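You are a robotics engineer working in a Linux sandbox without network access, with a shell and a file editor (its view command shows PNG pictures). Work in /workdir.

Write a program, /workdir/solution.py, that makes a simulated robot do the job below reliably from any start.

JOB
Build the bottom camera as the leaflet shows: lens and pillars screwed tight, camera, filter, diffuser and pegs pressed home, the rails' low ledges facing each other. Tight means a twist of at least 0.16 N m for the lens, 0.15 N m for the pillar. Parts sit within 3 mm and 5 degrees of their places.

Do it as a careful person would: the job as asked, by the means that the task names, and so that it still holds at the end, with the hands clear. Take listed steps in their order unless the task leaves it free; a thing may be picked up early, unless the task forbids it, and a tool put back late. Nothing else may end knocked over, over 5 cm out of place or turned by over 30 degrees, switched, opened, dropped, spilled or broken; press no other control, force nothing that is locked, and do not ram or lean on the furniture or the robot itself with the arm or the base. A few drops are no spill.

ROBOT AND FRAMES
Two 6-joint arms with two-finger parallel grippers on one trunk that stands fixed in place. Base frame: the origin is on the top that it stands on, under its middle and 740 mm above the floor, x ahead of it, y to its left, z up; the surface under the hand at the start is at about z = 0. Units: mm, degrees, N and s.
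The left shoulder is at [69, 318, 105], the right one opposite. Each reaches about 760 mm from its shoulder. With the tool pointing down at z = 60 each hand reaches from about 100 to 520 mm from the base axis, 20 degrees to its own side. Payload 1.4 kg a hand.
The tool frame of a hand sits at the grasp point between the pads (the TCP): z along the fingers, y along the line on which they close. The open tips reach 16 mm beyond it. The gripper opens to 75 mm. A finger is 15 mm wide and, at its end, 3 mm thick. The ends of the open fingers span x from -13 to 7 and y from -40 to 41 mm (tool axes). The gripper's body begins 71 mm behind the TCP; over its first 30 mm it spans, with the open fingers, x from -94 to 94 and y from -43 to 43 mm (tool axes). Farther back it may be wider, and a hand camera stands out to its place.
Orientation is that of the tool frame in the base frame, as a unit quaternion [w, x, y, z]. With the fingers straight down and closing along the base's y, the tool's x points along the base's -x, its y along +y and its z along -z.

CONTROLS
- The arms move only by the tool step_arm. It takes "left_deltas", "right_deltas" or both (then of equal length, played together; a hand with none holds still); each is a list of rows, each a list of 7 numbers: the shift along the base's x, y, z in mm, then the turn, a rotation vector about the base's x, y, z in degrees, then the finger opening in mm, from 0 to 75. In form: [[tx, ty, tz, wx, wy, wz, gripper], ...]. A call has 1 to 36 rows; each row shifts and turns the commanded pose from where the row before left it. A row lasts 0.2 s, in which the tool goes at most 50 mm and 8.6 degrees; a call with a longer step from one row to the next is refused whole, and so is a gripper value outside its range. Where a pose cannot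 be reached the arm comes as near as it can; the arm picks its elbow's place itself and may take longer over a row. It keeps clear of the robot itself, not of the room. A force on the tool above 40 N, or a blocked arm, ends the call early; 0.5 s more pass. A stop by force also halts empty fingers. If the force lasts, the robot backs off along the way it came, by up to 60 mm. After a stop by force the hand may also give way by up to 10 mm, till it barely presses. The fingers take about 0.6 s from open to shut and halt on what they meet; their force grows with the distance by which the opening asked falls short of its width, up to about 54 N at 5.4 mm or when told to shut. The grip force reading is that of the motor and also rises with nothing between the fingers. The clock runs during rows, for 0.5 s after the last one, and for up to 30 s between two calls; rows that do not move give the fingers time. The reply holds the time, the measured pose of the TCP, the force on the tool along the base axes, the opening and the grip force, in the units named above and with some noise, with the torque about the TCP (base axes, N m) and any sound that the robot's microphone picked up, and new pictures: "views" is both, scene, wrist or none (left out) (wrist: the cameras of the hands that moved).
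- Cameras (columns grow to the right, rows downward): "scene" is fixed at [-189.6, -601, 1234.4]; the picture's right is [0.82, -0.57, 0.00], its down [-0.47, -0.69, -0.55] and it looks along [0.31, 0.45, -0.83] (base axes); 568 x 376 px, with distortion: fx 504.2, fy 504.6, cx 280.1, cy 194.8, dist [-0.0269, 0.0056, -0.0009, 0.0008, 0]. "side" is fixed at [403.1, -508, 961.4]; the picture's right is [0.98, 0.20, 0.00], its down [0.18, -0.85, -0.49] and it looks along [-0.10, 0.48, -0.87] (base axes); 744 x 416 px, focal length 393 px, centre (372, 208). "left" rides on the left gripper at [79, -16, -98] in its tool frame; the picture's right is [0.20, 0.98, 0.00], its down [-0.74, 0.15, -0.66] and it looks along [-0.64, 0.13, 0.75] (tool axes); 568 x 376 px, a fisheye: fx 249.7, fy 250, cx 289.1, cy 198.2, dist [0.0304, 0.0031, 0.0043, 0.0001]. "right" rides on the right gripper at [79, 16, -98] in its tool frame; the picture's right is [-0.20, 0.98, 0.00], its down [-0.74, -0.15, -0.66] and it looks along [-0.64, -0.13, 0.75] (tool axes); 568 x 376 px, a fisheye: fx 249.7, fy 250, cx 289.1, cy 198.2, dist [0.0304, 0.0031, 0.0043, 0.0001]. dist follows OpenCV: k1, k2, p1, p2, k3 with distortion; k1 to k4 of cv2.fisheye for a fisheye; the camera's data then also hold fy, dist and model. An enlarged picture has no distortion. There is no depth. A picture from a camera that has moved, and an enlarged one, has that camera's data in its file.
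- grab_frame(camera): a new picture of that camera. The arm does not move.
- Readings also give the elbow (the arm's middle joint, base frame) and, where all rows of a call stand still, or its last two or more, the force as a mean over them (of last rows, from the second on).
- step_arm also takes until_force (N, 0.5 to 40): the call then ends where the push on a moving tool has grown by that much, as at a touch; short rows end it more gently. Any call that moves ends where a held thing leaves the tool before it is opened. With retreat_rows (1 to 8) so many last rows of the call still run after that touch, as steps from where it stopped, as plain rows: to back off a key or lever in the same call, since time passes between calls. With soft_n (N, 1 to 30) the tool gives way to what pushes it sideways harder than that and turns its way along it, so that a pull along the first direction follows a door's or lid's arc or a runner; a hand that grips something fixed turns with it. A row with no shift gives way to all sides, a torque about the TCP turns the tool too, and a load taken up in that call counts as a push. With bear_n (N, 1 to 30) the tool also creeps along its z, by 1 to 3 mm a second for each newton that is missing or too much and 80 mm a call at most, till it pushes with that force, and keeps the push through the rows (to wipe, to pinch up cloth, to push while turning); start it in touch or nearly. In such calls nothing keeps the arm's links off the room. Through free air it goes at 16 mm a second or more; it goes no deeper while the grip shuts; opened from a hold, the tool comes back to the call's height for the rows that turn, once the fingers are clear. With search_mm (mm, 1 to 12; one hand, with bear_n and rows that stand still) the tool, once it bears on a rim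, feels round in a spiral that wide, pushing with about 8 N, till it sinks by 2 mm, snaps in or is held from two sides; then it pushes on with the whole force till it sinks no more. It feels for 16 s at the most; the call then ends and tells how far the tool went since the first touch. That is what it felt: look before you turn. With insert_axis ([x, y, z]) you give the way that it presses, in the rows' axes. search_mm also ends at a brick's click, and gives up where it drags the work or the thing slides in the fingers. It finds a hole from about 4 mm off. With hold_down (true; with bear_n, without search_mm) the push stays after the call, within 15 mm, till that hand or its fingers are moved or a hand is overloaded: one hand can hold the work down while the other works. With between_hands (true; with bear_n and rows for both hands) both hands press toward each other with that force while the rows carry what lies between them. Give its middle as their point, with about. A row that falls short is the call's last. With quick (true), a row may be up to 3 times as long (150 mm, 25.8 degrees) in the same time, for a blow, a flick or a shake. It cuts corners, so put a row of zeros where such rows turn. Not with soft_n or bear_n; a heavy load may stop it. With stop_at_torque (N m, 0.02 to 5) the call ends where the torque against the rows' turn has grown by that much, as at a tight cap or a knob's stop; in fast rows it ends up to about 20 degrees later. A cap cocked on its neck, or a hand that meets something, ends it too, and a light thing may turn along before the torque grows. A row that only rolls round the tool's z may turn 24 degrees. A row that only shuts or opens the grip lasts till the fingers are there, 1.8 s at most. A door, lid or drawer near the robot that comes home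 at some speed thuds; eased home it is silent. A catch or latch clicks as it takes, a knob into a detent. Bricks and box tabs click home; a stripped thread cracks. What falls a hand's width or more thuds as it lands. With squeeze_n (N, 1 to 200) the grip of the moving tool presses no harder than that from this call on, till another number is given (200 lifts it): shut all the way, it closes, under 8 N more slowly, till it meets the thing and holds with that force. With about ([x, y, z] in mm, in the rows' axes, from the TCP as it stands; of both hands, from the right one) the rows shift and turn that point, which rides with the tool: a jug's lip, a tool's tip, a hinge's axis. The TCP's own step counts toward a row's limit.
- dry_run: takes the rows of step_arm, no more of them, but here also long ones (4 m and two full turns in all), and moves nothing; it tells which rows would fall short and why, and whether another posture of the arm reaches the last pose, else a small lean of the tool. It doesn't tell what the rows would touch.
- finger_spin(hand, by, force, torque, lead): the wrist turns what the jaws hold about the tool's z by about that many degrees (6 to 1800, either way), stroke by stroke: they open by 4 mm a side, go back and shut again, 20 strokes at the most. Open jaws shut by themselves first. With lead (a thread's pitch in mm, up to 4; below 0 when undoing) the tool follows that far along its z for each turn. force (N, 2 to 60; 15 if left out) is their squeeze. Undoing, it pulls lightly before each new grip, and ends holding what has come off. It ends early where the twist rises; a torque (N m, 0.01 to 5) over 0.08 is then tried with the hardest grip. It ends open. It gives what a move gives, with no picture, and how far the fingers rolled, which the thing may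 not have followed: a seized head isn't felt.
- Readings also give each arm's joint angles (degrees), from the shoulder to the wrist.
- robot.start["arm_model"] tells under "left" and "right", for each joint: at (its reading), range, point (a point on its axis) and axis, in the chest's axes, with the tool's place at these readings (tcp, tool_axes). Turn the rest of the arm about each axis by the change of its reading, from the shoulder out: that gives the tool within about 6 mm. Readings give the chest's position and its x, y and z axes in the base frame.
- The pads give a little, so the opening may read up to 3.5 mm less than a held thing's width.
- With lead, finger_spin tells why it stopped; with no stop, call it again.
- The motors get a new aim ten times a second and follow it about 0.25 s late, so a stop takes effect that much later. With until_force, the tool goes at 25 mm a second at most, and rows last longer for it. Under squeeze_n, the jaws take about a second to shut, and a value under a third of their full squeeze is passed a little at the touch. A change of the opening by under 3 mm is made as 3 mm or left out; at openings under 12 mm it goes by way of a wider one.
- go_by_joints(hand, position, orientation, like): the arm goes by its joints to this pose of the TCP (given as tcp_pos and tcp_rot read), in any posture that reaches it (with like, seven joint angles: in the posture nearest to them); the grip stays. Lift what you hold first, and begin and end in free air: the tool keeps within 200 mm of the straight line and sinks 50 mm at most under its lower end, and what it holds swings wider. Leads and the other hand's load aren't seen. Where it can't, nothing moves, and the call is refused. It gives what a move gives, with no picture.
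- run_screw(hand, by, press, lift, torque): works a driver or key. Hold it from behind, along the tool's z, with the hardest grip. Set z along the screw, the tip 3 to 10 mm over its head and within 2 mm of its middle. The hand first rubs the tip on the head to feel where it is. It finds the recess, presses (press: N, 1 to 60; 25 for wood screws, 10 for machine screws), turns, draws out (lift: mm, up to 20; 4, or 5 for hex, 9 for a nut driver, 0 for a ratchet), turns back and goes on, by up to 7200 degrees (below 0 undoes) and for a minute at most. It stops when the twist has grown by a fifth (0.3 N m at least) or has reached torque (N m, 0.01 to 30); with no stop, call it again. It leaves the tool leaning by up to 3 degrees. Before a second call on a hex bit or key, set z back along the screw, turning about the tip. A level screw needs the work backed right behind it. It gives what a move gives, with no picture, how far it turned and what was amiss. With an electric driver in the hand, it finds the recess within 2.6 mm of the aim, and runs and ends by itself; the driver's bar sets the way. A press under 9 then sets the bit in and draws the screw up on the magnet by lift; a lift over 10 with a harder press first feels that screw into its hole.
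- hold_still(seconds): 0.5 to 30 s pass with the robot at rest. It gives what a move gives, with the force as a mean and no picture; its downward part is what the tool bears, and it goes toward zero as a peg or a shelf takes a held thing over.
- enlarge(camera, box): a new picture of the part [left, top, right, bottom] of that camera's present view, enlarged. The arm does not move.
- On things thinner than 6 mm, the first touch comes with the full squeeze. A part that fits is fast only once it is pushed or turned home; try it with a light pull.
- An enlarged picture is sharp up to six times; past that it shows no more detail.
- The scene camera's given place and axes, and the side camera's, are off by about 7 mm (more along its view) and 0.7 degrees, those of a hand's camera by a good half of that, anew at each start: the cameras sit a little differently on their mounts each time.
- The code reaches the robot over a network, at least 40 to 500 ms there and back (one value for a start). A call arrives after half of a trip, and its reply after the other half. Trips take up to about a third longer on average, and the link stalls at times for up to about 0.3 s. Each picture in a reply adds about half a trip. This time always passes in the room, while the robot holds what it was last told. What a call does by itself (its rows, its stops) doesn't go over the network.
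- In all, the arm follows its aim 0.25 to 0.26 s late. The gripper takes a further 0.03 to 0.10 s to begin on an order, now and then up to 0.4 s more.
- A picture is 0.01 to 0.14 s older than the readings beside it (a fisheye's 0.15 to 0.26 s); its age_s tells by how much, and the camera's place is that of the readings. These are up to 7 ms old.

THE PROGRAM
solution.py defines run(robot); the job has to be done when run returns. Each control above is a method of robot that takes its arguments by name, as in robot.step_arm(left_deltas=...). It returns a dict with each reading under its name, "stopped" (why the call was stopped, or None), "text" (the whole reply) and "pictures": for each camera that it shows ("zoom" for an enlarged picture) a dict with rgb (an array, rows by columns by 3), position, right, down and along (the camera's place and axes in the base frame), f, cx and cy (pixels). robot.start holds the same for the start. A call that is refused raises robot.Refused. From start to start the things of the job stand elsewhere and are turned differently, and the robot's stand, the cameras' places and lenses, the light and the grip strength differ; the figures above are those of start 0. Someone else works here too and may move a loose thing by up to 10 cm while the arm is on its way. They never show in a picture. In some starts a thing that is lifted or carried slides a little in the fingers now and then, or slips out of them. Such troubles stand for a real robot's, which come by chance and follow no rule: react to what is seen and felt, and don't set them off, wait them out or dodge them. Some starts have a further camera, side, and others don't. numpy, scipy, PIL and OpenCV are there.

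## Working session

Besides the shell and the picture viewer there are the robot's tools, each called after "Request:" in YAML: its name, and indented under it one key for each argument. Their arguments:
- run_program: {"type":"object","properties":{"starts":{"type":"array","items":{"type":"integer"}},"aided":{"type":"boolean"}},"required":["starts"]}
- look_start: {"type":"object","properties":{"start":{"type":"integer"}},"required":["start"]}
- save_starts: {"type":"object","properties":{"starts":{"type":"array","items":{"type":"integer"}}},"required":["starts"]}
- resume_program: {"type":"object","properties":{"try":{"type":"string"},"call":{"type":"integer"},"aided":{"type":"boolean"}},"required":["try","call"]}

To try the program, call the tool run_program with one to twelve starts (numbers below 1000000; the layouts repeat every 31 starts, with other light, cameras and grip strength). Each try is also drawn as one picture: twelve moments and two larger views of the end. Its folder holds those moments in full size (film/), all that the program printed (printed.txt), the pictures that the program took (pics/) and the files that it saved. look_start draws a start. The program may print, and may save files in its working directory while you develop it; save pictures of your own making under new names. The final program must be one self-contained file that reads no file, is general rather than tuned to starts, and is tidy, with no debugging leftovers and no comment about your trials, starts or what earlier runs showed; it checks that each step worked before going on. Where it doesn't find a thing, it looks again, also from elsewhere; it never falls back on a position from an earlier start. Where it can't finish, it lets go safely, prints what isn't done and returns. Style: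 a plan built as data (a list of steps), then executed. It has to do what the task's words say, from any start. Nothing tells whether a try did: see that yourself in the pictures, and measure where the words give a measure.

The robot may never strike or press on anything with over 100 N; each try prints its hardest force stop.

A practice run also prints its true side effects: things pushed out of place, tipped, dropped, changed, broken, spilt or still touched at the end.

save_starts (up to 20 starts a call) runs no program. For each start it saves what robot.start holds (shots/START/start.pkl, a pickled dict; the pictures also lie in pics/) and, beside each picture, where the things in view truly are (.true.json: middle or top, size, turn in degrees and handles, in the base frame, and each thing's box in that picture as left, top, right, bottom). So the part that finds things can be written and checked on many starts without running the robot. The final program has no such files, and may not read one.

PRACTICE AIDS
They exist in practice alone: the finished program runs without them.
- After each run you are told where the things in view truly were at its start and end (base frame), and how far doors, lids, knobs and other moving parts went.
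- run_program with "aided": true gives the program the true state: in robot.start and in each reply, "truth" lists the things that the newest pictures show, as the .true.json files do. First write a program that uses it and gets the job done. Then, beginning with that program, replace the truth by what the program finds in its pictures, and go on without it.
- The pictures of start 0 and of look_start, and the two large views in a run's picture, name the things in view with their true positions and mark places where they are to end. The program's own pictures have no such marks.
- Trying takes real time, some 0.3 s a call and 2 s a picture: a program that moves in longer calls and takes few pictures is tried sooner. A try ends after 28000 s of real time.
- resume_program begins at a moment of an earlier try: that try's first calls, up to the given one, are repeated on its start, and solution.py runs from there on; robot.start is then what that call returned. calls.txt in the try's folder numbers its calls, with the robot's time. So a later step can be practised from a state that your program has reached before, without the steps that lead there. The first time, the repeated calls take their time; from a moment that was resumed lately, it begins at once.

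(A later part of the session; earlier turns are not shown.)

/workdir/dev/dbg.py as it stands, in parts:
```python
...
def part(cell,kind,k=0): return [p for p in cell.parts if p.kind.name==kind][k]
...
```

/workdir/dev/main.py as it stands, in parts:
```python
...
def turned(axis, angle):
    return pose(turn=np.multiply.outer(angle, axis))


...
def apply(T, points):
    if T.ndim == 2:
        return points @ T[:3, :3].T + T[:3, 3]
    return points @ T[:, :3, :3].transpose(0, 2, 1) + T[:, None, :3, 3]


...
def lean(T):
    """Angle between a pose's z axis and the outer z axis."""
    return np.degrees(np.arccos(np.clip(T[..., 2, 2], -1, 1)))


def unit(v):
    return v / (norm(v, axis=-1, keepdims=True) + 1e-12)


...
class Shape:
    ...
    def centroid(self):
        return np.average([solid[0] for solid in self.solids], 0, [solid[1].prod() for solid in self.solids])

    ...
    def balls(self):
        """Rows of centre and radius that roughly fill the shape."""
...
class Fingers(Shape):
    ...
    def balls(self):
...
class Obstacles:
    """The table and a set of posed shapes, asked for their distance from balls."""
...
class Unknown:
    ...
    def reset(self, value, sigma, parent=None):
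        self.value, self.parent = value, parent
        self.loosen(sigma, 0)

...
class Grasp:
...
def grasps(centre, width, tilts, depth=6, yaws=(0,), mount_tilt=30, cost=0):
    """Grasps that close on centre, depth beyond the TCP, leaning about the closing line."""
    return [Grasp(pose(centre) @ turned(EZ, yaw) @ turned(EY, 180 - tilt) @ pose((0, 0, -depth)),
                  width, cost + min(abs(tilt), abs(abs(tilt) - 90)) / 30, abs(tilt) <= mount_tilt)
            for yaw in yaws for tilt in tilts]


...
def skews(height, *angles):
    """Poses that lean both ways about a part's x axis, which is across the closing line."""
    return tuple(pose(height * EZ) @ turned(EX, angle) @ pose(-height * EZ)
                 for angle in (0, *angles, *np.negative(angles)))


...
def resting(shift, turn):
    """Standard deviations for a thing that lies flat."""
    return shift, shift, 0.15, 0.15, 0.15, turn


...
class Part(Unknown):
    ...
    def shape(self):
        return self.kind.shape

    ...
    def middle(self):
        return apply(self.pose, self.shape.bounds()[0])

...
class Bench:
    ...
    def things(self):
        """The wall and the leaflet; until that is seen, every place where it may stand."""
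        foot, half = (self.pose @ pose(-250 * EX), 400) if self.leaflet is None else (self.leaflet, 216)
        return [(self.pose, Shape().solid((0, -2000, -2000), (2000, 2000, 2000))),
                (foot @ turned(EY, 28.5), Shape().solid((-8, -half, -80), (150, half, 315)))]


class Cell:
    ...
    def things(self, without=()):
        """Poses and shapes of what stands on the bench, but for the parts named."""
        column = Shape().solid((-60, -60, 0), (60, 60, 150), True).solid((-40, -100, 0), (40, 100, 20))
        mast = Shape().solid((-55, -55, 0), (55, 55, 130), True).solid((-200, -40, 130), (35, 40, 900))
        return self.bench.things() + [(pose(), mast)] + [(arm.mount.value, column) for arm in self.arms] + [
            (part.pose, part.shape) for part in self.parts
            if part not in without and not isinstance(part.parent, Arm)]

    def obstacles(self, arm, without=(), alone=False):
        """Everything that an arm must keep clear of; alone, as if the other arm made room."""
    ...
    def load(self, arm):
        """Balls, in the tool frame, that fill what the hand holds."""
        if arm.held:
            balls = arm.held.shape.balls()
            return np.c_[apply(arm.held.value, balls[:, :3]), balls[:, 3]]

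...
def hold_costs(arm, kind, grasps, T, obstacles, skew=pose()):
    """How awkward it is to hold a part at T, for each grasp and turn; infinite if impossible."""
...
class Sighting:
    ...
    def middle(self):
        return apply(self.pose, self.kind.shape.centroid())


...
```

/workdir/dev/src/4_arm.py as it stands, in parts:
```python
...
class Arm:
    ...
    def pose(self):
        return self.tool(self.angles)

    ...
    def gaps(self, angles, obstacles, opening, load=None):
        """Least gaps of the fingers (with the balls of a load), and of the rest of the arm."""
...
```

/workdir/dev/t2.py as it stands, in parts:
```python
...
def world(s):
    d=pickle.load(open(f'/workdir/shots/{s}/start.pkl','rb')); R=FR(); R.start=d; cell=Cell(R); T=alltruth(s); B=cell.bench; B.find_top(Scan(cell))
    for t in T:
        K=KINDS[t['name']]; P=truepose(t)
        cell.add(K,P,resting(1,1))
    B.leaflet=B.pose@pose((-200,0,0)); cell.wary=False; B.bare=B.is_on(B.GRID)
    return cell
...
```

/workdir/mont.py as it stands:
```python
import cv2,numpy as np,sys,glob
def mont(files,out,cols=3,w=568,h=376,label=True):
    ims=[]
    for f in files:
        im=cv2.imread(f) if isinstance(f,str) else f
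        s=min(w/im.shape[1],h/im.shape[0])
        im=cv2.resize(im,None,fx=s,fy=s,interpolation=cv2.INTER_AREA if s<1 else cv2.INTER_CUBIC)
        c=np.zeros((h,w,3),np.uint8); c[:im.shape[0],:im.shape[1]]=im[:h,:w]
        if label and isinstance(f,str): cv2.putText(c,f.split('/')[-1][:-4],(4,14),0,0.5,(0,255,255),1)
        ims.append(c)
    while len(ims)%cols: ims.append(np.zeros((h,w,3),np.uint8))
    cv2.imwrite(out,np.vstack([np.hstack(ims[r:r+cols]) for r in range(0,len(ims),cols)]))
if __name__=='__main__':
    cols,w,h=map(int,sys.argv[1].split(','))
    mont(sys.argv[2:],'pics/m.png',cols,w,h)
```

```bash
cd /workdir/dev; sed -n 1,40p sv.py; cat > t28.py <<'EOF'
from t2 import *
rng=np.random.default_rng(5)
def full_world(s):
    cell=world(s); P=[p for p in cell.parts if p.kind is PEG]; X=np.array([p.pose[:3,3] for p in P])
    d=unit(np.linalg.svd(X-X.mean(0))[2][0]); c=X.mean(0)*(1,1,0)
    if len(P)==3:
        best=max((1,-1),key=lambda k: norm(c+k*25*d-cell.the(BASE).middle)); c=c+best*25*d
        cell.add(PEG,pose(c+best*75*d+6*EZ),resting(1,1))
    cell.add(HOLDER,pose(c,(0,0,np.degrees(np.arctan2(d[1],d[0])))),resting(1,1)); return cell
def fall(cell,p):
    ob=Obstacles(cell.things([p]),cell.bench); B=p.shape.balls(); rest=[r for r in p.kind.rests if lean(r)>45][0]; m=apply(rest,p.shape.centroid())
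    def T(x): return pose(x[...,:3]*(1,1,0),x[...,:3]*EZ)@pose(-m*(1,1,0))@rest
    def gap(x): return ob.gaps(apply(T(x),B[:,:3]),B[:,3],floor=-99)
    for _ in range(200):
        at=p.middle+rng.exponential(.15)*(cell.the(BASE).middle-p.middle)+rng.normal(0,25,3); x=np.array([at[0],at[1],rng.uniform(0,360)])
        if gap(x[None])[0]>0: break
    d=np.array([-np.sin(np.radians(x[2])),np.cos(np.radians(x[2])),0]); way=x+np.outer(np.arange(0,rng.exponential(70)+1,1),d); g=gap(way)
    if (g<0).any():
        x=way[max(0,(g<0).argmax()-1)]
        for _ in range(rng.integers(0,30)):
            t=x+rng.normal(size=(30,3))*(1,1,2); t[0]=x; ok=gap(t)>=0; ok[0]=True; t=t[ok]; x=t[(t@d).argmax()]
        x=x-d*rng.exponential(4)
        return T(x),True
    return T(way[-1]),False
if __name__=='__main__':
  N=int(sys.argv[1]); out=[]
  for s in map(int,sys.argv[2:]):
    cell=full_world(s); done=[]
    for step in PLAN:
        c=[p for p in cell.parts if p.kind is step.kind and p not in done]
        if not c: continue
        p=c[0]; done.append(p); home=p.pose
        if p.kind in (PEG,PILLAR,LENS):
            for k in range(N):
                p.reset(home,resting(1,1)); T,touch=fall(cell,p); p.reset(T,resting(1,1))
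                cost=min(hold_costs(a,p.kind,p.kind.grasps,T,cell.obstacles(a,[p],alone=True),sk).min() for a in cell.arms for sk in p.kind.skews[:1])
                if not np.isfinite(cost): cost=min(hold_costs(a,p.kind,p.kind.grasps,T,cell.obstacles(a,[p],alone=True),sk).min() for a in cell.arms for sk in p.kind.skews[1:])
                out.append((p.kind.name,touch,np.isfinite(cost)))
                if not np.isfinite(cost):
                    B=p.shape.balls(); names=[q.kind.name for q in cell.parts if q is not p]; names=['wall','leaflet','mast','col','col']+names
                    g=[Obstacles([t],cell.bench).gaps(apply(T,B[:,:3])[None],B[:,3],floor=-99)[0] for t in cell.things([p])]
                    print(s,p.kind.name,touch,p.middle.round(),round(np.degrees(np.arctan2(T[1,2],T[0,2]))),[(names[i],round(g[i])) for i in np.argsort(g)[:2] if g[i]<29],flush=True)
                    pickle.dump((s,len(done),T),open(f'/workdir/dev/cramp/{s}_{len(done)}_{k}.pkl','wb'))
        p.reset(step.place,resting(1,1),part(cell,step.on.name))
  for n in ('lens','pillar','peg'):
    o=np.array([x[1:] for x in out if x[0]==n]); print(n,len(o),'touch',o[:,0].sum(),'fail',(~o[:,1]).sum())
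EOF
mkdir -p cramp; time (python t28.py 3 0 1 2 3 4 5 6 7 > o1.txt & python t28.py 3 8 9 10 11 12 13 14 15 > o2.txt; wait); cat o1.txt o2.txt
```

```text
import sys; sys.path.insert(0,'/workdir/dev')
from dbg import *
import glob,json
class F:
    def p(s,*a): pass
def alltruth(s):
    import lay; cwd=os.getcwd(); os.chdir('/workdir'); T=lay.things(s); os.chdir(cwd)
    return T
def setup(s):
    run=sorted(glob.glob(f'/workdir/runs/0[23][09]_start{s}/data.pkl'))[-1]
    d=pickle.load(open(run,'rb')); R=F(); cell=load(R,run.split('runs/')[1].replace('data','s'))
    T={}
    for v in d['views']:
        for t in v[3] or []:
            if not any(u['name']==t['name'] and norm(np.subtract(u['centre'],t['centre']))<12 for u in T.values()): T[len(T)]=t
    return cell,d,list(T.values())
def goto(cell,v):
    a=cell.arms[v[0]=='right']; a.reply=v[4]; view=View(v[2]); a.moved_to(view.read_pose@inv(a.read_camera)); return a,view
def calibrated(s):
    cell,d,T=setup(s)
    for t in T: cell.add(KINDS[t['name']],truepose(t),resting(1,1))
    for p in cell.parts:
        if lean(p.pose)>45: p.loosen(resting(1,1))
    order=[2,3,4,9,10,8,1,0,7,6,5,11]
    for rep in range(2):
      for i in order:
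        a,view=goto(cell,d['views'][i])
        for p in sorted(cell.parts,key=lambda p:-p.shape.bounds()[1])[:99 if rep else 6]:
            if view.shows(apply(inv(a.camera_place.pose),p.middle),30): cell.observe(a,view,p,least_quality=.55)
    return cell,d,T
if __name__=='__main__':
    for s in range(8):
        cell,d,T=calibrated(s); print(s,len(T),[ (twist(a.placing()).round(1),a.offsets.value.round(1)) for a in cell.arms])
        ims=[]
        for v in d['views']:
            a,view=goto(cell,v); ims.append(overlay(cell,a,view,cell.parts))
        cv2.imwrite(f'/workdir/pics/sv{s}.png',np.vstack([np.hstack(ims[i:i+3]) for i in range(0,12,3)]))
        # orthophoto
        xs,ys=np.meshgrid(np.arange(850,-150,-2.5),np.arange(950,-1000,-2.5),indexing='ij'); G=np.stack([xs,ys,0*xs],-1).reshape(-1,3); best=np.full(len(G),1e9); O=np.zeros((len(G),3),np.uint8)
        for v in d['views']:
0 pillar False [658. 667.  13.] -64 []
0 peg True [425. 405.   7.] -96 [('peg holder', 1)]
0 peg True [419. 453.   7.] -95 [('peg holder', 1)]
1 pillar True [101. 424.  13.] 149 [('col', 5)]
1 pillar True [ 57. 424.  13.] 180 [('col', 11)]
1 peg True [401. 470.   7.] -99 [('peg holder', 1), ('peg', 17)]
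1 peg True [398. 471.   7.] -92 [('peg holder', 2), ('peg', 23)]
1 peg True [460. 445.   7.] 78 [('peg holder', 2), ('peg', 19)]
1 peg True [413. 554.   7.] -99 [('peg holder', 3)]
2 pillar False [108. 174.  13.] -157 [('col', 9)]
2 pillar False [517. 773.  13.] -80 []
2 pillar True [103. 414.  13.] 148 [('col', 0)]
2 peg True [427. 532.   7.] 47 [('peg holder', 4), ('peg', 21)]
2 peg True [358. 505.   7.] -39 [('peg holder', 1)]
2 peg True [472. 579.   7.] 51 [('peg holder', 8)]
2 peg True [396. 497.   7.] 33 [('peg holder', 2)]
3 peg True [378. 384.   7.] -98 [('peg holder', 2), ('peg', 17)]
3 peg True [301. 170.   7.] 127 [('base', 2), ('pillar', 9)]
4 peg True [ 460. -111.    7.] -90 [('rail', 3)]
4 peg True [420. -55.   7.] 88 [('peg holder', 7), ('peg', 24)]
4 peg True [ 408. -196.    7.] 170 [('base', 3), ('pillar', 7)]
4 peg True [351. -58.   7.] -92 [('peg holder', 3)]
4 peg True [ 463. -195.    7.] -91 [('rail', 1), ('base', 8)]
5 pillar True [255. 103.  13.] 165 [('pillar', 2)]
5 peg True [355. 215.   7.] -92 [('peg holder', 0), ('peg', 21)]
5 peg True [462.   2.   7.] -115 [('rail', 1)]
5 peg True [417. 204.   7.] 88 [('peg holder', 3)]
5 peg True [375.  92.   7.] -3 [('peg holder', 3)]
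5 peg True [108. 206.   7.] 91 [('col', 1)]
6 pillar False [683.  60.  13.] -85 []
6 peg True [339.  37.   7.] 35 [('peg holder', 1), ('peg', 27)]
6 peg True [284. 108.   7.] -109 [('peg holder', 3)]
7 peg True [421. 362.   7.] 77 [('rail', 2), ('peg holder', 15)]
7 peg True [458. 122.   7.] -170 [('base', 3), ('rail', 15)]
7 peg True [442. 419.   7.] -96 [('peg holder', 3), ('rail', 17)]
lens 24 touch 9 fail 0
pillar 96 touch 21 fail 8
peg 96 touch 50 fail 27
8 pillar True [482. 226.  13.] 90 [('peg holder', 4), ('peg', 20)]
8 peg True [412. 150.   7.] -90 [('peg holder', 2), ('peg', 18)]
9 peg True [ 249. -130.    7.] 170 [('base', 2), ('pillar', 23)]
9 peg True [408. 194.   7.] -88 [('peg holder', 0)]
10 pillar True [739.  10.  13.] -89 [('wall', 7)]
10 peg True [397. -19.   7.] -34 [('peg holder', 2)]
12 peg True [422. 134.   7.] -36 [('peg holder', 1), ('rail', 28)]
12 peg True [422. 134.   7.] -39 [('peg holder', 1), ('rail', 28)]
13 lens True [ 73. -23.  17.] 72 [('mast', 5)]
13 pillar True [488.  14.  13.] 92 [('peg holder', 1), ('peg', 16)]
14 peg True [429. 168.   7.] 3 [('peg holder', 7), ('peg', 26)]
14 peg True [413. 178.   7.] -43 [('peg holder', 0)]
14 peg True [401. 341.   7.] -87 [('peg holder', 0)]
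14 peg True [400. 311.   7.] -87 [('peg holder', 2)]
15 pillar True [130. 240.  13.] 79 [('col', 11)]
15 pillar True [127. 348.  13.] 113 [('col', 6)]
15 peg True [395. 498.   7.] -88 [('peg holder', 1), ('peg', 19)]
15 peg True [458. 445.   7.] 93 [('peg holder', 1), ('peg', 17)]
15 peg True [394. 456.   7.] -88 [('peg holder', 4)]
15 peg True [391. 413.   7.] -57 [('peg holder', 0)]
lens 24 touch 3 fail 1
pillar 96 touch 28 fail 5
peg 96 touch 38 fail 14
real	0m25.517s
user	0m44.415s
sys	0m2.823s
```

```bash
cd /workdir/dev; cat > t29.py <<'EOF'
from t28 import *
import glob
def G(*a,play=6,**k):
    g=grasps(*a,**k)
    for x in g: x.width+=play-PLAY
    return g
TL=(35,50,70,90,110,130,145)
def along(z,w):
    return [Grasp(pose((0,0,z))@turned(EX,90)@turned(EZ,y)@pose((0,0,-12)),w+7-PLAY,0,False) for y in (0,180)]
def ends(z,w,play): return [Grasp(pose((0,0,z))@turned(EX,90)@turned(EY,0)@turned(EZ,y)@pose((0,0,-12)),w+play-PLAY,0,False) for y in (0,180)]
SETS={PEG:{'tight':G((0,0,42),14,TL+tuple(-t for t in TL),12),'z18':G((0,0,18),14,TL+tuple(-t for t in TL),12),'z18w':G((0,0,18),14,TL+tuple(-t for t in TL),12,play=13),
 'top':G((0,0,66),6,TL+tuple(-t for t in TL),11),'foot':G((0,0,0),7,TL+tuple(-t for t in TL),11),'len':ends(33.5,68,7)},
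 PILLAR:{'tight':G((0,0,54),26,TL+tuple(-t for t in TL),12.5),'z18':G((0,0,15),26,TL+tuple(-t for t in TL),12),'pin':G((0,0,89),7,TL+tuple(-t for t in TL),10),'pinw':G((0,0,89),7,TL+tuple(-t for t in TL),10,play=11)},
 LENS:{'tight':G((0,0,24),34,TL+tuple(-t for t in TL),11),'len':ends(24,48,10)}}
if __name__=='__main__':
  W={}
  for f in sorted(glob.glob('cramp/*.pkl')):
    s,n,T=pickle.load(open(f,'rb')); cell=full_world(s) if s not in W else pickle.loads(W[s])
    cell=full_world(s); done=[]
    for step in PLAN:
        c=[p for p in cell.parts if p.kind is step.kind and p not in done]
        if not c: continue
        p=c[0]; done.append(p)
        if len(done)==n: break
        p.reset(step.place,resting(1,1),part(cell,step.on.name))
    p.reset(T,resting(1,1)); ob={a:cell.obstacles(a,[p],alone=True) for a in cell.arms}
    print(f[6:-4],p.kind.name,p.middle.round(),{k:round(float(min(hold_costs(a,p.kind,g,T,ob[a]).min() for a in cell.arms)),1) for k,g in SETS[p.kind].items()},flush=True)
EOF
time python t29.py
```

```text
0_13_0 peg [425. 405.   7.] {'tight': 6.0, 'z18': inf, 'z18w': inf, 'top': 0.8, 'foot': inf, 'len': inf}
0_14_0 peg [419. 453.   7.] {'tight': 6.7, 'z18': inf, 'z18w': inf, 'top': 0.8, 'foot': inf, 'len': inf}
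0_7_2 pillar [658. 667.  13.] {'tight': inf, 'z18': inf, 'pin': 7.7, 'pinw': 8.5}
10_13_0 peg [397. -19.   7.] {'tight': 13.5, 'z18': 0.6, 'z18w': 1.1, 'top': 1.2, 'foot': 0.8, 'len': 0.8}
10_5_2 pillar [739.  10.  13.] {'tight': inf, 'z18': inf, 'pin': inf, 'pinw': inf}
12_13_0 peg [422. 134.   7.] {'tight': inf, 'z18': 2.9, 'z18w': 3.6, 'top': 1.7, 'foot': 0.8, 'len': 0.5}
12_13_1 peg [422. 134.   7.] {'tight': inf, 'z18': 2.9, 'z18w': 8.0, 'top': 1.6, 'foot': 0.8, 'len': 0.5}
13_2_2 lens [ 73. -23.  17.] {'tight': 13.4, 'len': 1.7}
13_5_0 pillar [488.  14.  13.] {'tight': inf, 'z18': 3.3, 'pin': 8.4, 'pinw': 12.9}
14_12_1 peg [429. 168.   7.] {'tight': 8.8, 'z18': 5.8, 'z18w': inf, 'top': 1.6, 'foot': 1.1, 'len': 0.5}
14_13_1 peg [413. 178.   7.] {'tight': inf, 'z18': 3.2, 'z18w': inf, 'top': 0.8, 'foot': 0.8, 'len': 0.5}
14_14_0 peg [401. 341.   7.] {'tight': inf, 'z18': inf, 'z18w': inf, 'top': inf, 'foot': inf, 'len': 1.6}
14_14_1 peg [400. 311.   7.] {'tight': inf, 'z18': inf, 'z18w': inf, 'top': 13.6, 'foot': 16.1, 'len': 1.6}
15_11_1 peg [395. 498.   7.] {'tight': inf, 'z18': inf, 'z18w': inf, 'top': 19.9, 'foot': inf, 'len': 1.9}
15_12_0 peg [458. 445.   7.] {'tight': inf, 'z18': inf, 'z18w': inf, 'top': inf, 'foot': inf, 'len': 3.1}
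15_14_0 peg [394. 456.   7.] {'tight': inf, 'z18': inf, 'z18w': inf, 'top': 1.6, 'foot': 6.0, 'len': 1.4}
15_14_2 peg [391. 413.   7.] {'tight': 18.3, 'z18': 0.5, 'z18w': 0.5, 'top': inf, 'foot': 0.8, 'len': 0.7}
15_4_2 pillar [130. 240.  13.] {'tight': inf, 'z18': inf, 'pin': 10.1, 'pinw': 14.2}
15_7_1 pillar [127. 348.  13.] {'tight': inf, 'z18': inf, 'pin': inf, 'pinw': inf}
1_11_0 peg [401. 470.   7.] {'tight': inf, 'z18': inf, 'z18w': inf, 'top': 20.1, 'foot': inf, 'len': 2.1}
1_12_0 peg [398. 471.   7.] {'tight': inf, 'z18': 11.6, 'z18w': inf, 'top': inf, 'foot': 0.8, 'len': 4.2}
1_12_1 peg [460. 445.   7.] {'tight': inf, 'z18': inf, 'z18w': inf, 'top': 2.3, 'foot': inf, 'len': 3.2}
1_14_0 peg [413. 554.   7.] {'tight': inf, 'z18': inf, 'z18w': inf, 'top': 10.4, 'foot': 14.4, 'len': 1.7}
1_7_0 pillar [101. 424.  13.] {'tight': inf, 'z18': 3.2, 'pin': 6.0, 'pinw': 6.4}
1_7_2 pillar [ 57. 424.  13.] {'tight': inf, 'z18': inf, 'pin': 2.0, 'pinw': 2.0}
2_11_1 peg [427. 532.   7.] {'tight': inf, 'z18': inf, 'z18w': inf, 'top': 10.8, 'foot': 13.9, 'len': 1.1}
2_13_2 peg [358. 505.   7.] {'tight': inf, 'z18': inf, 'z18w': inf, 'top': 1.5, 'foot': 0.8, 'len': 0.5}
2_14_0 peg [472. 579.   7.] {'tight': 4.0, 'z18': 4.0, 'z18w': inf, 'top': 2.9, 'foot': 2.1, 'len': 1.8}
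2_14_1 peg [396. 497.   7.] {'tight': 15.6, 'z18': inf, 'z18w': inf, 'top': 1.3, 'foot': 1.0, 'len': 0.5}
2_4_1 pillar [108. 174.  13.] {'tight': inf, 'z18': 1.7, 'pin': inf, 'pinw': inf}
2_5_0 pillar [517. 773.  13.] {'tight': inf, 'z18': 19.4, 'pin': 7.6, 'pinw': 8.0}
2_7_0 pillar [103. 414.  13.] {'tight': inf, 'z18': 3.7, 'pin': inf, 'pinw': inf}
3_11_2 peg [378. 384.   7.] {'tight': inf, 'z18': inf, 'z18w': inf, 'top': 14.8, 'foot': inf, 'len': 1.8}
3_13_2 peg [301. 170.   7.] {'tight': inf, 'z18': 19.0, 'z18w': inf, 'top': inf, 'foot': 12.7, 'len': inf}
4_11_0 peg [ 460. -111.    7.] {'tight': inf, 'z18': inf, 'z18w': inf, 'top': 7.9, 'foot': 2.0, 'len': 1.3}
4_11_1 peg [420. -55.   7.] {'tight': 7.9, 'z18': 8.9, 'z18w': inf, 'top': 2.2, 'foot': 5.6, 'len': 1.1}
4_11_2 peg [ 408. -196.    7.] {'tight': inf, 'z18': inf, 'z18w': inf, 'top': inf, 'foot': inf, 'len': inf}
4_12_2 peg [351. -58.   7.] {'tight': inf, 'z18': inf, 'z18w': inf, 'top': 8.5, 'foot': 8.4, 'len': 1.6}
4_13_2 peg [ 463. -195.    7.] {'tight': inf, 'z18': inf, 'z18w': inf, 'top': inf, 'foot': inf, 'len': 8.3}
5_11_0 peg [355. 215.   7.] {'tight': inf, 'z18': inf, 'z18w': inf, 'top': inf, 'foot': inf, 'len': 1.7}
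5_12_0 peg [462.   2.   7.] {'tight': inf, 'z18': inf, 'z18w': inf, 'top': 2.6, 'foot': inf, 'len': 7.3}
5_12_1 peg [417. 204.   7.] {'tight': inf, 'z18': inf, 'z18w': inf, 'top': 7.2, 'foot': 8.9, 'len': 1.0}
5_14_1 peg [375.  92.   7.] {'tight': inf, 'z18': inf, 'z18w': inf, 'top': 6.9, 'foot': 1.3, 'len': 1.0}
5_14_2 peg [108. 206.   7.] {'tight': inf, 'z18': inf, 'z18w': inf, 'top': inf, 'foot': 3.3, 'len': inf}
5_4_0 pillar [255. 103.  13.] {'tight': 5.6, 'z18': 0.0, 'pin': inf, 'pinw': inf}
6_11_1 peg [339.  37.   7.] {'tight': inf, 'z18': 2.9, 'z18w': 16.2, 'top': 0.8, 'foot': 0.8, 'len': 0.5}
6_12_0 peg [284. 108.   7.] {'tight': 2.9, 'z18': inf, 'z18w': inf, 'top': 0.8, 'foot': inf, 'len': 11.2}
6_5_0 pillar [683.  60.  13.] {'tight': inf, 'z18': 7.9, 'pin': 8.1, 'pinw': 8.5}
7_12_1 peg [421. 362.   7.] {'tight': inf, 'z18': inf, 'z18w': inf, 'top': 0.8, 'foot': 15.7, 'len': 1.2}
7_13_0 peg [458. 122.   7.] {'tight': inf, 'z18': inf, 'z18w': inf, 'top': inf, 'foot': inf, 'len': inf}
7_14_0 peg [442. 419.   7.] {'tight': inf, 'z18': inf, 'z18w': inf, 'top': 8.9, 'foot': 12.0, 'len': 1.4}
8_11_0 peg [412. 150.   7.] {'tight': inf, 'z18': inf, 'z18w': inf, 'top': 12.9, 'foot': 15.3, 'len': 1.6}
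8_5_0 pillar [482. 226.  13.] {'tight': inf, 'z18': inf, 'pin': 0.7, 'pinw': 1.4}
9_12_1 peg [ 249. -130.    7.] {'tight': 18.4, 'z18': inf, 'z18w': inf, 'top': 11.2, 'foot': inf, 'len': inf}
9_14_0 peg [408. 194.   7.] {'tight': inf, 'z18': inf, 'z18w': inf, 'top': inf, 'foot': inf, 'len': 1.7}
real	0m57.872s
user	0m51.826s
sys	0m6.026s
```

```bash
cd /workdir; python mont.py 2,600,600 runs/040_start6/ov/1577.jpg $(ls runs/040_start6/pics/*.png | tail -1); ls runs/040_start6/pics | tail -3; ls runs/040_start6/film
```

```text
996_zoom.png
998_zoom.json
998_zoom.png
00_0s.png
01_64s.png
02_183s.png
03_319s.png
04_491s.png
05_935s.png
06_1151s.png
07_1581s.png
08_1950s.png
09_2404s.png
10_3284s.png
11_3486s.png
```

View /workdir/pics/m.png

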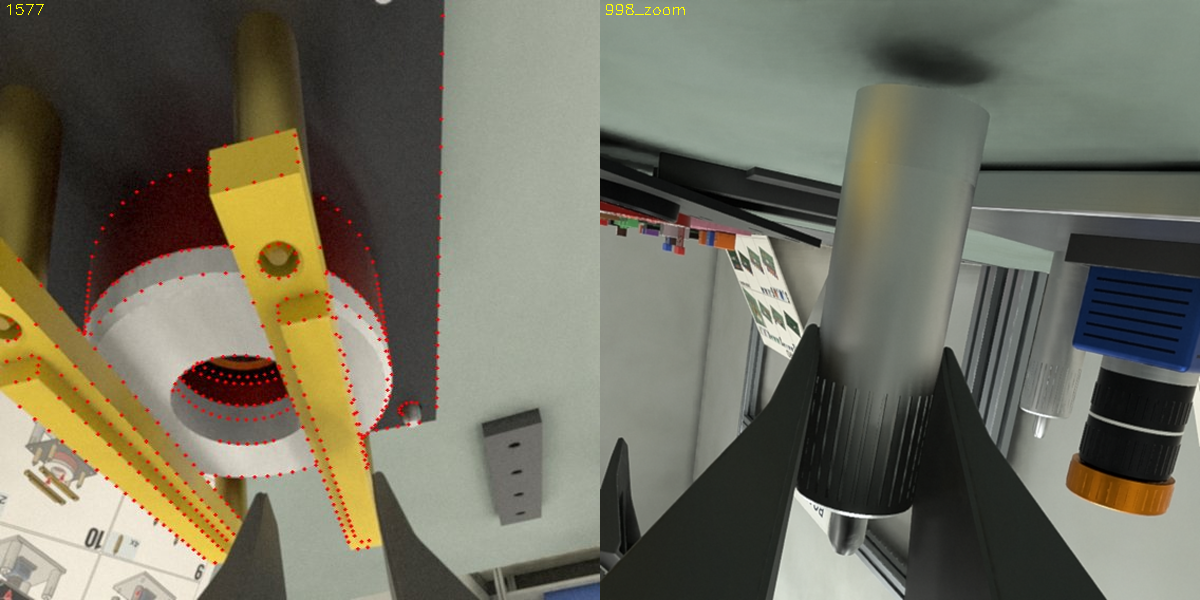

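```bash
cd /workdir/dev; wc -l src/*; cat src/1_geo.py src/2_shape.py
```

```text
    93 src/1_geo.py
   328 src/2_shape.py
   238 src/3_vision.py
   273 src/4_arm.py
   158 src/5_parts.py
   280 src/6_world.py
    99 src/70_route.py
   300 src/75_find.py
    98 src/8_hand.py
   303 src/90_mount.py
  2170 total
"""Builds the bottom camera with two arms, guided by the cameras on their hands.

One Kalman filter holds the errors of both arms and the pose of every part; it is fed by fitting
the edges of part models to pictures. A planner picks hand, grasp and path, and sets a part down
on the way where it has to be turned or passed to the other hand. PLAN lists the steps.
Units are mm, degrees, N and s; poses are 4x4 matrices in the robot's base frame.
"""
import itertools
import re
from contextlib import contextmanager, suppress
from dataclasses import dataclass

import cv2
import numpy as np
from numpy.linalg import inv, norm
from scipy.spatial.transform import Rotation

EX, EY, EZ = np.eye(3)
CORNERS = [(1, 1), (1, -1), (-1, -1), (-1, 1)]
RANDOM = np.random.default_rng(0)


class Trouble(Exception):
    """An action did not have the effect that it should have had."""


# ---------------------------------------------------------------- rigid motions

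def pose(shift=(0, 0, 0), turn=(0, 0, 0)):
    """Pose(s) from a shift and a rotation vector."""
    shift, turn = np.broadcast_arrays(np.asarray(shift, float), np.asarray(turn, float))
    T = np.zeros(shift.shape[:-1] + (4, 4))
    R = Rotation.from_rotvec(turn.reshape(-1, 3).copy(), degrees=True).as_matrix()
    T[..., :3, :3], T[..., :3, 3], T[..., 3, 3] = R.reshape(shift.shape + (3,)), shift, 1
    return T


def turned(axis, angle):
    return pose(turn=np.multiply.outer(angle, axis))


def raised(T, height):
    return pose(np.multiply.outer(height, EZ)) @ T


def motion(d):
    return pose(d[..., :3], d[..., 3:])


def twist(T):
    """The inverse of motion()."""
    return np.r_[T[:3, 3], Rotation.from_matrix(T[:3, :3]).as_rotvec(degrees=True)]


def difference(A, B):
    """Shift and turn, in the outer axes, that lead from B to A."""
    return np.r_[A[:3, 3] - B[:3, 3], twist(A @ inv(B))[3:]]


def nudged(T, d):
    """The inverse of difference()."""
    return pose(T[:3, 3] + d[..., :3], d[..., 3:]) @ pose(-T[:3, 3]) @ T


def apply(T, points):
    if T.ndim == 2:
        return points @ T[:3, :3].T + T[:3, 3]
    return points @ T[:, :3, :3].transpose(0, 2, 1) + T[:, None, :3, 3]


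def adjoint(T):
    """Maps a small motion of frame T to the same motion of the outer frame."""
    A = np.zeros((6, 6))
    A[:3, :3] = A[3:, 3:] = T[:3, :3]
    A[:3, 3:] = np.radians(np.cross(T[:3, 3], T[:3, :3].T).T)
    return A


def from_axes(origin, *axes):
    T = pose(origin)
    T[:3, :3] = Rotation.from_matrix(np.transpose(axes)).as_matrix()
    return T


def lean(T):
    """Angle between a pose's z axis and the outer z axis."""
    return np.degrees(np.arccos(np.clip(T[..., 2, 2], -1, 1)))


def unit(v):
    return v / (norm(v, axis=-1, keepdims=True) + 1e-12)


# ---------------------------------------------------------------- shapes

class Shape:
    """Solids, for clearance and for what hides what, and edges, for fitting to pictures.

    An edge sample holds a point, its direction, the normals and widths of the two faces that
    meet there, its rounding, and whether it also shows when it is not part of the outline."""

    def __init__(self):
        self.solids, self.samples, self.cones = [], np.zeros((0, 16)), []

    def edge(self, points, along, a, b, rounding=0, widths=(99, 99), crease=True):
        columns = [np.broadcast_to(v, (len(points), len(np.atleast_2d(v)[0])))
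                   for v in (points, along, a, b, (rounding, *widths, crease))]
        self.samples = np.vstack([self.samples, np.hstack(columns)])

    def line(self, start, end, a, b, spacing=5, **options):
        span = np.subtract(end, start)
        count = int(np.clip(norm(span) / spacing, 3, 24))
        points = start + np.outer((np.arange(count) + 0.5) / count * 0.92 + 0.04, span)
        self.edge(points, unit(span), a, b, **options)

    def rim(self, centre, radius, a, b, rounding=0, **options):
        """A circular edge; the normals a and b are given as (outward, upward)."""
        count = int(np.clip(2 * radius, 12, 56))
        out = turned(EZ, (np.arange(count) + 0.5) * 360 / count)[:, :3, 0]
        a, b = out * a[0] + EZ * a[1], out * b[0] + EZ * b[1]
        points = centre + radius * out - rounding * (a + b)
        self.edge(points, np.cross(EZ, out), a, b, rounding, **options)

    def solid(self, low, high, is_round=False, bore=0):
        centre, half = np.add(high, low) / 2, np.subtract(high, low) / 2
        self.solids.append((centre, half, is_round, bore))
        return self

    def box(self, low, high, rounding=0, crease=True):
        self.solid(np.add(low, 0.3 * rounding), np.subtract(high, 0.3 * rounding))
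        centre, half, axes = np.add(high, low) / 2, np.subtract(high, low) / 2, np.eye(3)
        for i, (a, b) in itertools.product(range(3), CORNERS):
            j, k = (i + 1) % 3, (i + 2) % 3
            middle = centre + (a * axes[j] + b * axes[k]) * (half - rounding)
            reach = axes[i] * (half - rounding)
            self.line(middle - reach, middle + reach, a * axes[j], b * axes[k], rounding=rounding,
                      widths=(2 * half[k], 2 * half[j]), crease=crease)

    def cylinder(self, radius, z0, z1, at=(0, 0), top_radius=None, bore=0, ends=(-1, 1), **options):
        """A cylinder, cone or tube along z; ends tells which of its rims can be seen."""
        radii = {-1: radius, 1: top_radius or radius}
        rounding = options.get("rounding", 0)
        half = min(radii.values()) - 0.3 * rounding
        self.solid((*np.subtract(at, half), z0), (*np.add(at, half), z1 - 0.3 * rounding), True, bore)
        for end in ends:
            centre, widths = (*at, z1 if end > 0 else z0), (z1 - z0, radii[end] - bore)
            self.rim(centre, radii[end], (1, 0), (0, end), widths=widths, **options)
            if bore:
                self.rim(centre, bore, (-1, 0), (0, end), widths=widths)
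        self.cones.append((at, radius, radii[1], z0 + rounding, z1 - rounding))

    def bounds(self):
        """Centre and radius of a ball that holds the shape."""
        ends = np.array([c + s * half for c, half, _, _ in self.solids for s in (-1, 1)])
        return (ends.max(0) + ends.min(0)) / 2, norm(np.ptp(ends, axis=0)) / 2

    def corners(self):
        signs = np.array(list(itertools.product((-1, 1), repeat=3)))
        return np.vstack([centre + signs * half for centre, half, _, _ in self.solids])

    def edges(self, eye, focal):
        """Points and directions of the edges that show from eye."""
        points, along, a, b = (self.samples[:, i:i + 3] for i in (0, 3, 6, 9))
        rounding, width_a, width_b, crease = self.samples[:, 12:].T
        sight, distance = unit(eye - points), norm(eye - points, axis=1)
        face_a, face_b = (a * sight).sum(1), (b * sight).sum(1)
        outline = face_a * face_b < 0
        across = unit(np.cross(sight, along))
        across *= np.sign((across * (a + b)).sum(1))[:, None]
        points = points + rounding[:, None] * np.where(outline[:, None], across, unit(a + b))
        distinct = np.minimum(face_a * width_a, face_b * width_b) * focal / distance > 3
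        shown = outline | (distinct & (crease > 0))
        points, along = [points[shown]], [along[shown]]
        for at, r0, r1, z0, z1 in self.cones:
            offset, slope = eye[:2] - at, (r1 - r0) / (z1 - z0)
            cosine = (r0 + (eye[2] - z0) * slope) / norm(offset)
            count = int(np.clip((z1 - z0) / 2.5, 2, 24))
            rise = (z1 - z0) * ((np.arange(count) + 0.5) / count * 0.9 + 0.05)
            for side in (-1, 1) if abs(cosine) < 1 else ():
                angle = np.arctan2(offset[1], offset[0]) + side * np.arccos(cosine)
                out = np.array([np.cos(angle), np.sin(angle), 0])
                points.append((*at, z0) + r0 * out + np.outer(rise, EZ + slope * out))
                along.append(np.tile(EZ + slope * out, (count, 1)))
        points, along = np.vstack(points), np.vstack(along)
        shown = ~self.hides(eye, points)
        return points[shown], along[shown]

    def hides(self, eye, points, margin=-0.15):
        """Which points lie behind the shape, grown by margin, as seen from eye."""
        rays = points - eye + 1e-9
        hidden = np.zeros(len(points), bool)
        for centre, half, is_round, bore in self.solids:
            start = eye - centre
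            low, high = (-half - margin - start) / rays, (half + margin - start) / rays
            enter = np.minimum(low, high).max(1).clip(0)
            leave = np.maximum(low, high).min(1).clip(None, 1)
            if is_round:
                square = (rays[:, :2] ** 2).sum(1)
                nearest = -rays[:, :2] @ start[:2] / square
                miss = start[:2] @ start[:2] / square - nearest ** 2
                outer, inner = (np.sqrt((r * r / square - miss).clip(0))
                                for r in (half[0] + margin, max(bore - margin, 0)))
                enter, leave = np.maximum(enter, nearest - outer), np.minimum(leave, nearest + outer)
                leave[(enter > nearest - inner) & (leave < nearest + inner)] = -1
            hidden |= enter < leave
        return hidden

    def centroid(self):
        return np.average([solid[0] for solid in self.solids], 0, [solid[1].prod() for solid in self.solids])

    def scatter(self):
        """Random points within the shape."""
        points = []
        for centre, half, is_round, bore in self.solids:
            inner = RANDOM.uniform(-1, 1, (int(half.prod() / 8) + 1, 3)) * np.maximum(half - 1.5, 0.1)
            radius = norm(inner[:, :2], axis=1)
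            points.append(centre + (inner[(radius < half[0] - 1.5) & (radius > bore)] if is_round else inner))
        return RANDOM.permutation(np.vstack(points))[:1000]

    def balls(self):
        """Rows of centre and radius that roughly fill the shape."""
        rows = []
        for centre, half, is_round, _ in self.solids:
            radius = min(half.min(), 13)
            steps = [np.linspace(radius - h, h - radius, int((h - radius) / 6 + 1.9)) for h in half]
            grid = np.array(list(itertools.product(*steps)))
            if is_round:
                grid = grid[norm(grid[:, :2], axis=1) <= half[0] - radius + 3]
            rows.append(np.c_[centre + grid, np.full(len(grid), radius)])
        return np.vstack(rows)


class Fingers(Shape):
    """The gripper at one opening, in the tool frame."""

    # A finger's cross-sections: z, least x, greatest x, thickness.
    SECTIONS = np.array([(-71, -92, 14, 25), (-54, -88, 11, 25), (-40, -55, 10, 18),
                         (-15, -29, 8, 8), (0, -18, 7, 5), (14, -5, 7, 3)], float)
    OUTER = np.array([(6.24, 3.0, 13.3), (6.41, 7.56, -13.13), (6.51, 23.65, -51.94)])
    INNER = np.array([(6.8, -0.08, 13.95), (-4.61, -0.04, 14.29), (-17.49, 0, 0.35)])
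    # Balls round the gripper's body and the wrist.
    BODY = np.array([(x, y, -84, 17) for x in (-80, -54, -28, -2) for y in (-30, 0, 30)]
                    + [(-44, 0, z, 38) for z in (-115, -140, -166)] + [(25, 0, -125, 15)], float)

    def __init__(self, opening):
        super().__init__()
        self.opening = opening
        self.solid((-20, -opening / 2 - 20, -50), (10, opening / 2 + 20, 14))

    def edges(self, eye, focal):
        points, along = [], []
        for side in (-1, 1):
            inner_shows = side * eye[1] < self.opening / 2 - 3
            for corners in (self.OUTER, self.INNER)[:1 + inner_shows]:
                corners = (corners + EY * self.opening / 2) * (1, side, 1)
                for start, end in zip(corners, corners[1:]):
                    points.append(start + np.outer(np.linspace(0.08, 0.85, 14), end - start))
                    along.append(np.tile(unit(end - start), (14, 1)))
        return np.vstack(points), np.vstack(along)

    def hides(self, eye, points, margin=0.7):
        z = np.arange(-70, 14.1, 3)
        least, greatest, thickness = (np.interp(z, *self.SECTIONS[:, [0, i]].T) for i in (1, 2, 3))
        rays = points - eye
        share = (z - eye[2]) / np.maximum(rays[:, 2:], 1e-3)
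        x, y = eye[0] + share * rays[:, :1], eye[1] + share * rays[:, 1:2]
        depth = np.abs(y) - self.opening / 2
        finger = (x > least - margin) & (x < greatest + margin) \
            & (depth > -margin) & (depth < thickness + margin)
        body = (z < -58) & (x < 10) & (np.abs(y) < 75)
        return ((finger | body) & (share < 1)).any(1)

    def balls(self):
        rows = []
        for z in (14, 7, 0, -8, -17, -28, -40, -54, -68):
            least, greatest, thickness = (np.interp(z, *self.SECTIONS[:, [0, i]].T) for i in (1, 2, 3))
            radius = thickness / 2
            for x in np.linspace(least + radius, greatest - radius, 3 if z > -10 else 4):
                rows.append((x, radius, z, radius))
        rows = np.array(rows + [(x, y, -56, 4) for x in (-93, 11) for y in (4, 26)]) + (0, self.opening / 2, 0, 0)
        return np.vstack([rows, rows * (1, -1, 1, 1)])


def base_shape():
    shape = Shape()
    shape.box((-88, -70, 0), (88, 70, 14), rounding=1.4, crease=False)
    for a, b in CORNERS:
        shape.cylinder(4, 14, 25.7, (72.2 * a, 54.2 * b), ends=(1,))
    inner, outer, top = 22.65, 28.25, 23.2
    for side in turned(EZ, [0, 90, 180, 270]):
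        out, across = side[:3, 0], side[:3, 1]
        ends = apply(side, np.array([(inner, -outer, 14), (outer, outer, top)]))
        shape.solid(ends.min(0), ends.max(0))
        for reach, normal in ((outer, out), (inner, -out)):
            for z, widths in ((14, (99, 99)), (top, (9, 5.6))):
                middle = out * reach + z * EZ
                shape.line(middle - across * reach, middle + across * reach, normal, EZ, widths=widths)
    return shape


def camera_shape():
    shape = Shape()
    shape.box((-22, -22, 0), (22, 22, 40), rounding=2, crease=False)
    shape.cylinder(17, 40, 45, bore=12.9, ends=(1,))
    shape.rim((0, 0, 40), 17, (1, 0), (0, 1))
    return shape


def lens_shape():
    shape = Shape()
    shape.cylinder(12, 0, 4, ends=(-1,))
    shape.cylinder(17, 4, 40)
    shape.cylinder(14.8, 40, 48, ends=(1,))
    for z in (20.8, 22.1):
        shape.rim((0, 0, z), 17, (1, 0), (1, 0))
    shape.rim((0, 0, 48), 12, (0, 1), (0, 1))
    return shape


def filter_shape():
    shape = Shape()
    shape.cylinder(19, 0, 12, rounding=1, crease=False)
    shape.rim((0, 0, 12), 15, (0, 1), (0, 1))
    return shape


def pillar_shape():
    shape = Shape()
    shape.cylinder(13, 0, 80, rounding=0.7)
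    shape.cylinder(3.6, 80, 90, ends=())
    shape.cylinder(3.6, 90, 93, top_radius=2.2, ends=(1,))
    return shape


def plate_shape():
    shape = Shape()
    shape.box((-84, -66, 0), (84, 66, 6))
    shape.cylinder(25, 6, 16, bore=21.3, ends=(1,))
    shape.rim((0, 0, 6), 25, (1, 0), (0, 1))
    for a, b in CORNERS:
        shape.rim((72 * a, 54 * b, 6), 4.6, (-1, 0), (0, 1))
        shape.rim((64 * a, 28 * b, 6), 4.4, (-1, 0), (0, 1))
    return shape


def light_shape():
    shape = Shape()
    shape.cylinder(46, 0, 28, bore=26.2)
    return shape


def diffuser_shape():
    shape = Shape()
    shape.cylinder(25.5, 0, 6, bore=21.5, ends=(-1,))
    shape.cylinder(46, 6, 14.5, bore=21.5, ends=(-1,))
    shape.cylinder(46, 14.5, 16, top_radius=44.5, bore=21.5, ends=(1,), crease=False)
    shape.rim((0, 0, 14.5), 46, (1, 0), (0.7, 0.7))
    return shape


def peg_shape(shape=None, place=(0, 0, 0)):
    shape, at, z = shape or Shape(), place[:2], place[2]
    shape.cylinder(2.6, z - 0.5, z + 1, at, top_radius=3.6, ends=(-1,))
    shape.cylinder(3.6, z + 1, z + 8, at, ends=())
    shape.cylinder(7, z + 8, z + 58.3, at, ends=(1,), rounding=0.6, crease=False)
    shape.rim((*at, z + 8), 7, (1, 0), (0, -1))
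    shape.cylinder(3, z + 58.3, z + 64, at, ends=())
    shape.cylinder(3, z + 64, z + 67.4, at, top_radius=1.6, ends=(1,), crease=False)
    return shape


def rail_shape():
    shape = Shape()
    shape.box((-78, -7, 0), (78, 7, 10))
    shape.box((-56, -2.5, 10), (56, 7, 16))
    for x in (-64, 64):
        shape.rim((x, 0, 10), 3.4, (-1, 0), (0, 1))
    return shape


def holder_shape(pegs=()):
    shape = Shape()
    shape.box((-101, -22.3, 0), (101, 22.3, 13.5), crease=False)
    for place in pegs:
        peg_shape(shape, place)
    return shape


class Obstacles:
    """The table and a set of posed shapes, asked for their distance from balls."""

    FAR = 30.0

    def __init__(self, posed_shapes, bench):
        self.solids, self.bench, boxes = [], bench, []
        for T, shape in posed_shapes:
            for centre, half, is_round, bore in shape.solids:
                frame = T @ pose(centre)
                self.solids.append((inv(frame).astype(np.float32), half, is_round, bore))
                boxes.append(frame[:3, 3] + np.outer((-1, 1), np.abs(frame[:3, :3]) @ half))
        self.low, self.high = np.array(boxes).transpose(1, 0, 2)

    def gaps(self, points, radii, floor=0):
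        """For each row of balls, the least gap between them and anything."""
        gaps = np.minimum(self.FAR, (points[..., 2] - radii - floor).min(1))
        points, reach = points.astype(np.float32), radii.max() + self.FAR
        low, high = points.min(1)[:, None] - reach, points.max(1)[:, None] + reach
        near = ((self.low < high) & (self.high > low)).all(2)
        for i in np.flatnonzero(near.any(0)):
            to_local, half, is_round, bore = self.solids[i]
            x, y, z = np.abs(apply(to_local, points[near[:, i]])).transpose(2, 0, 1)
            if is_round:
                radius = np.hypot(x, y)
                side = np.maximum(radius - half[0], bore - radius)
            else:
                side = np.maximum(x - half[0], y - half[1])
            gap = (np.maximum(side, z - half[2]) - radii).min(1)
            gaps[near[:, i]] = np.minimum(gaps[near[:, i]], gap)
        return gaps
```

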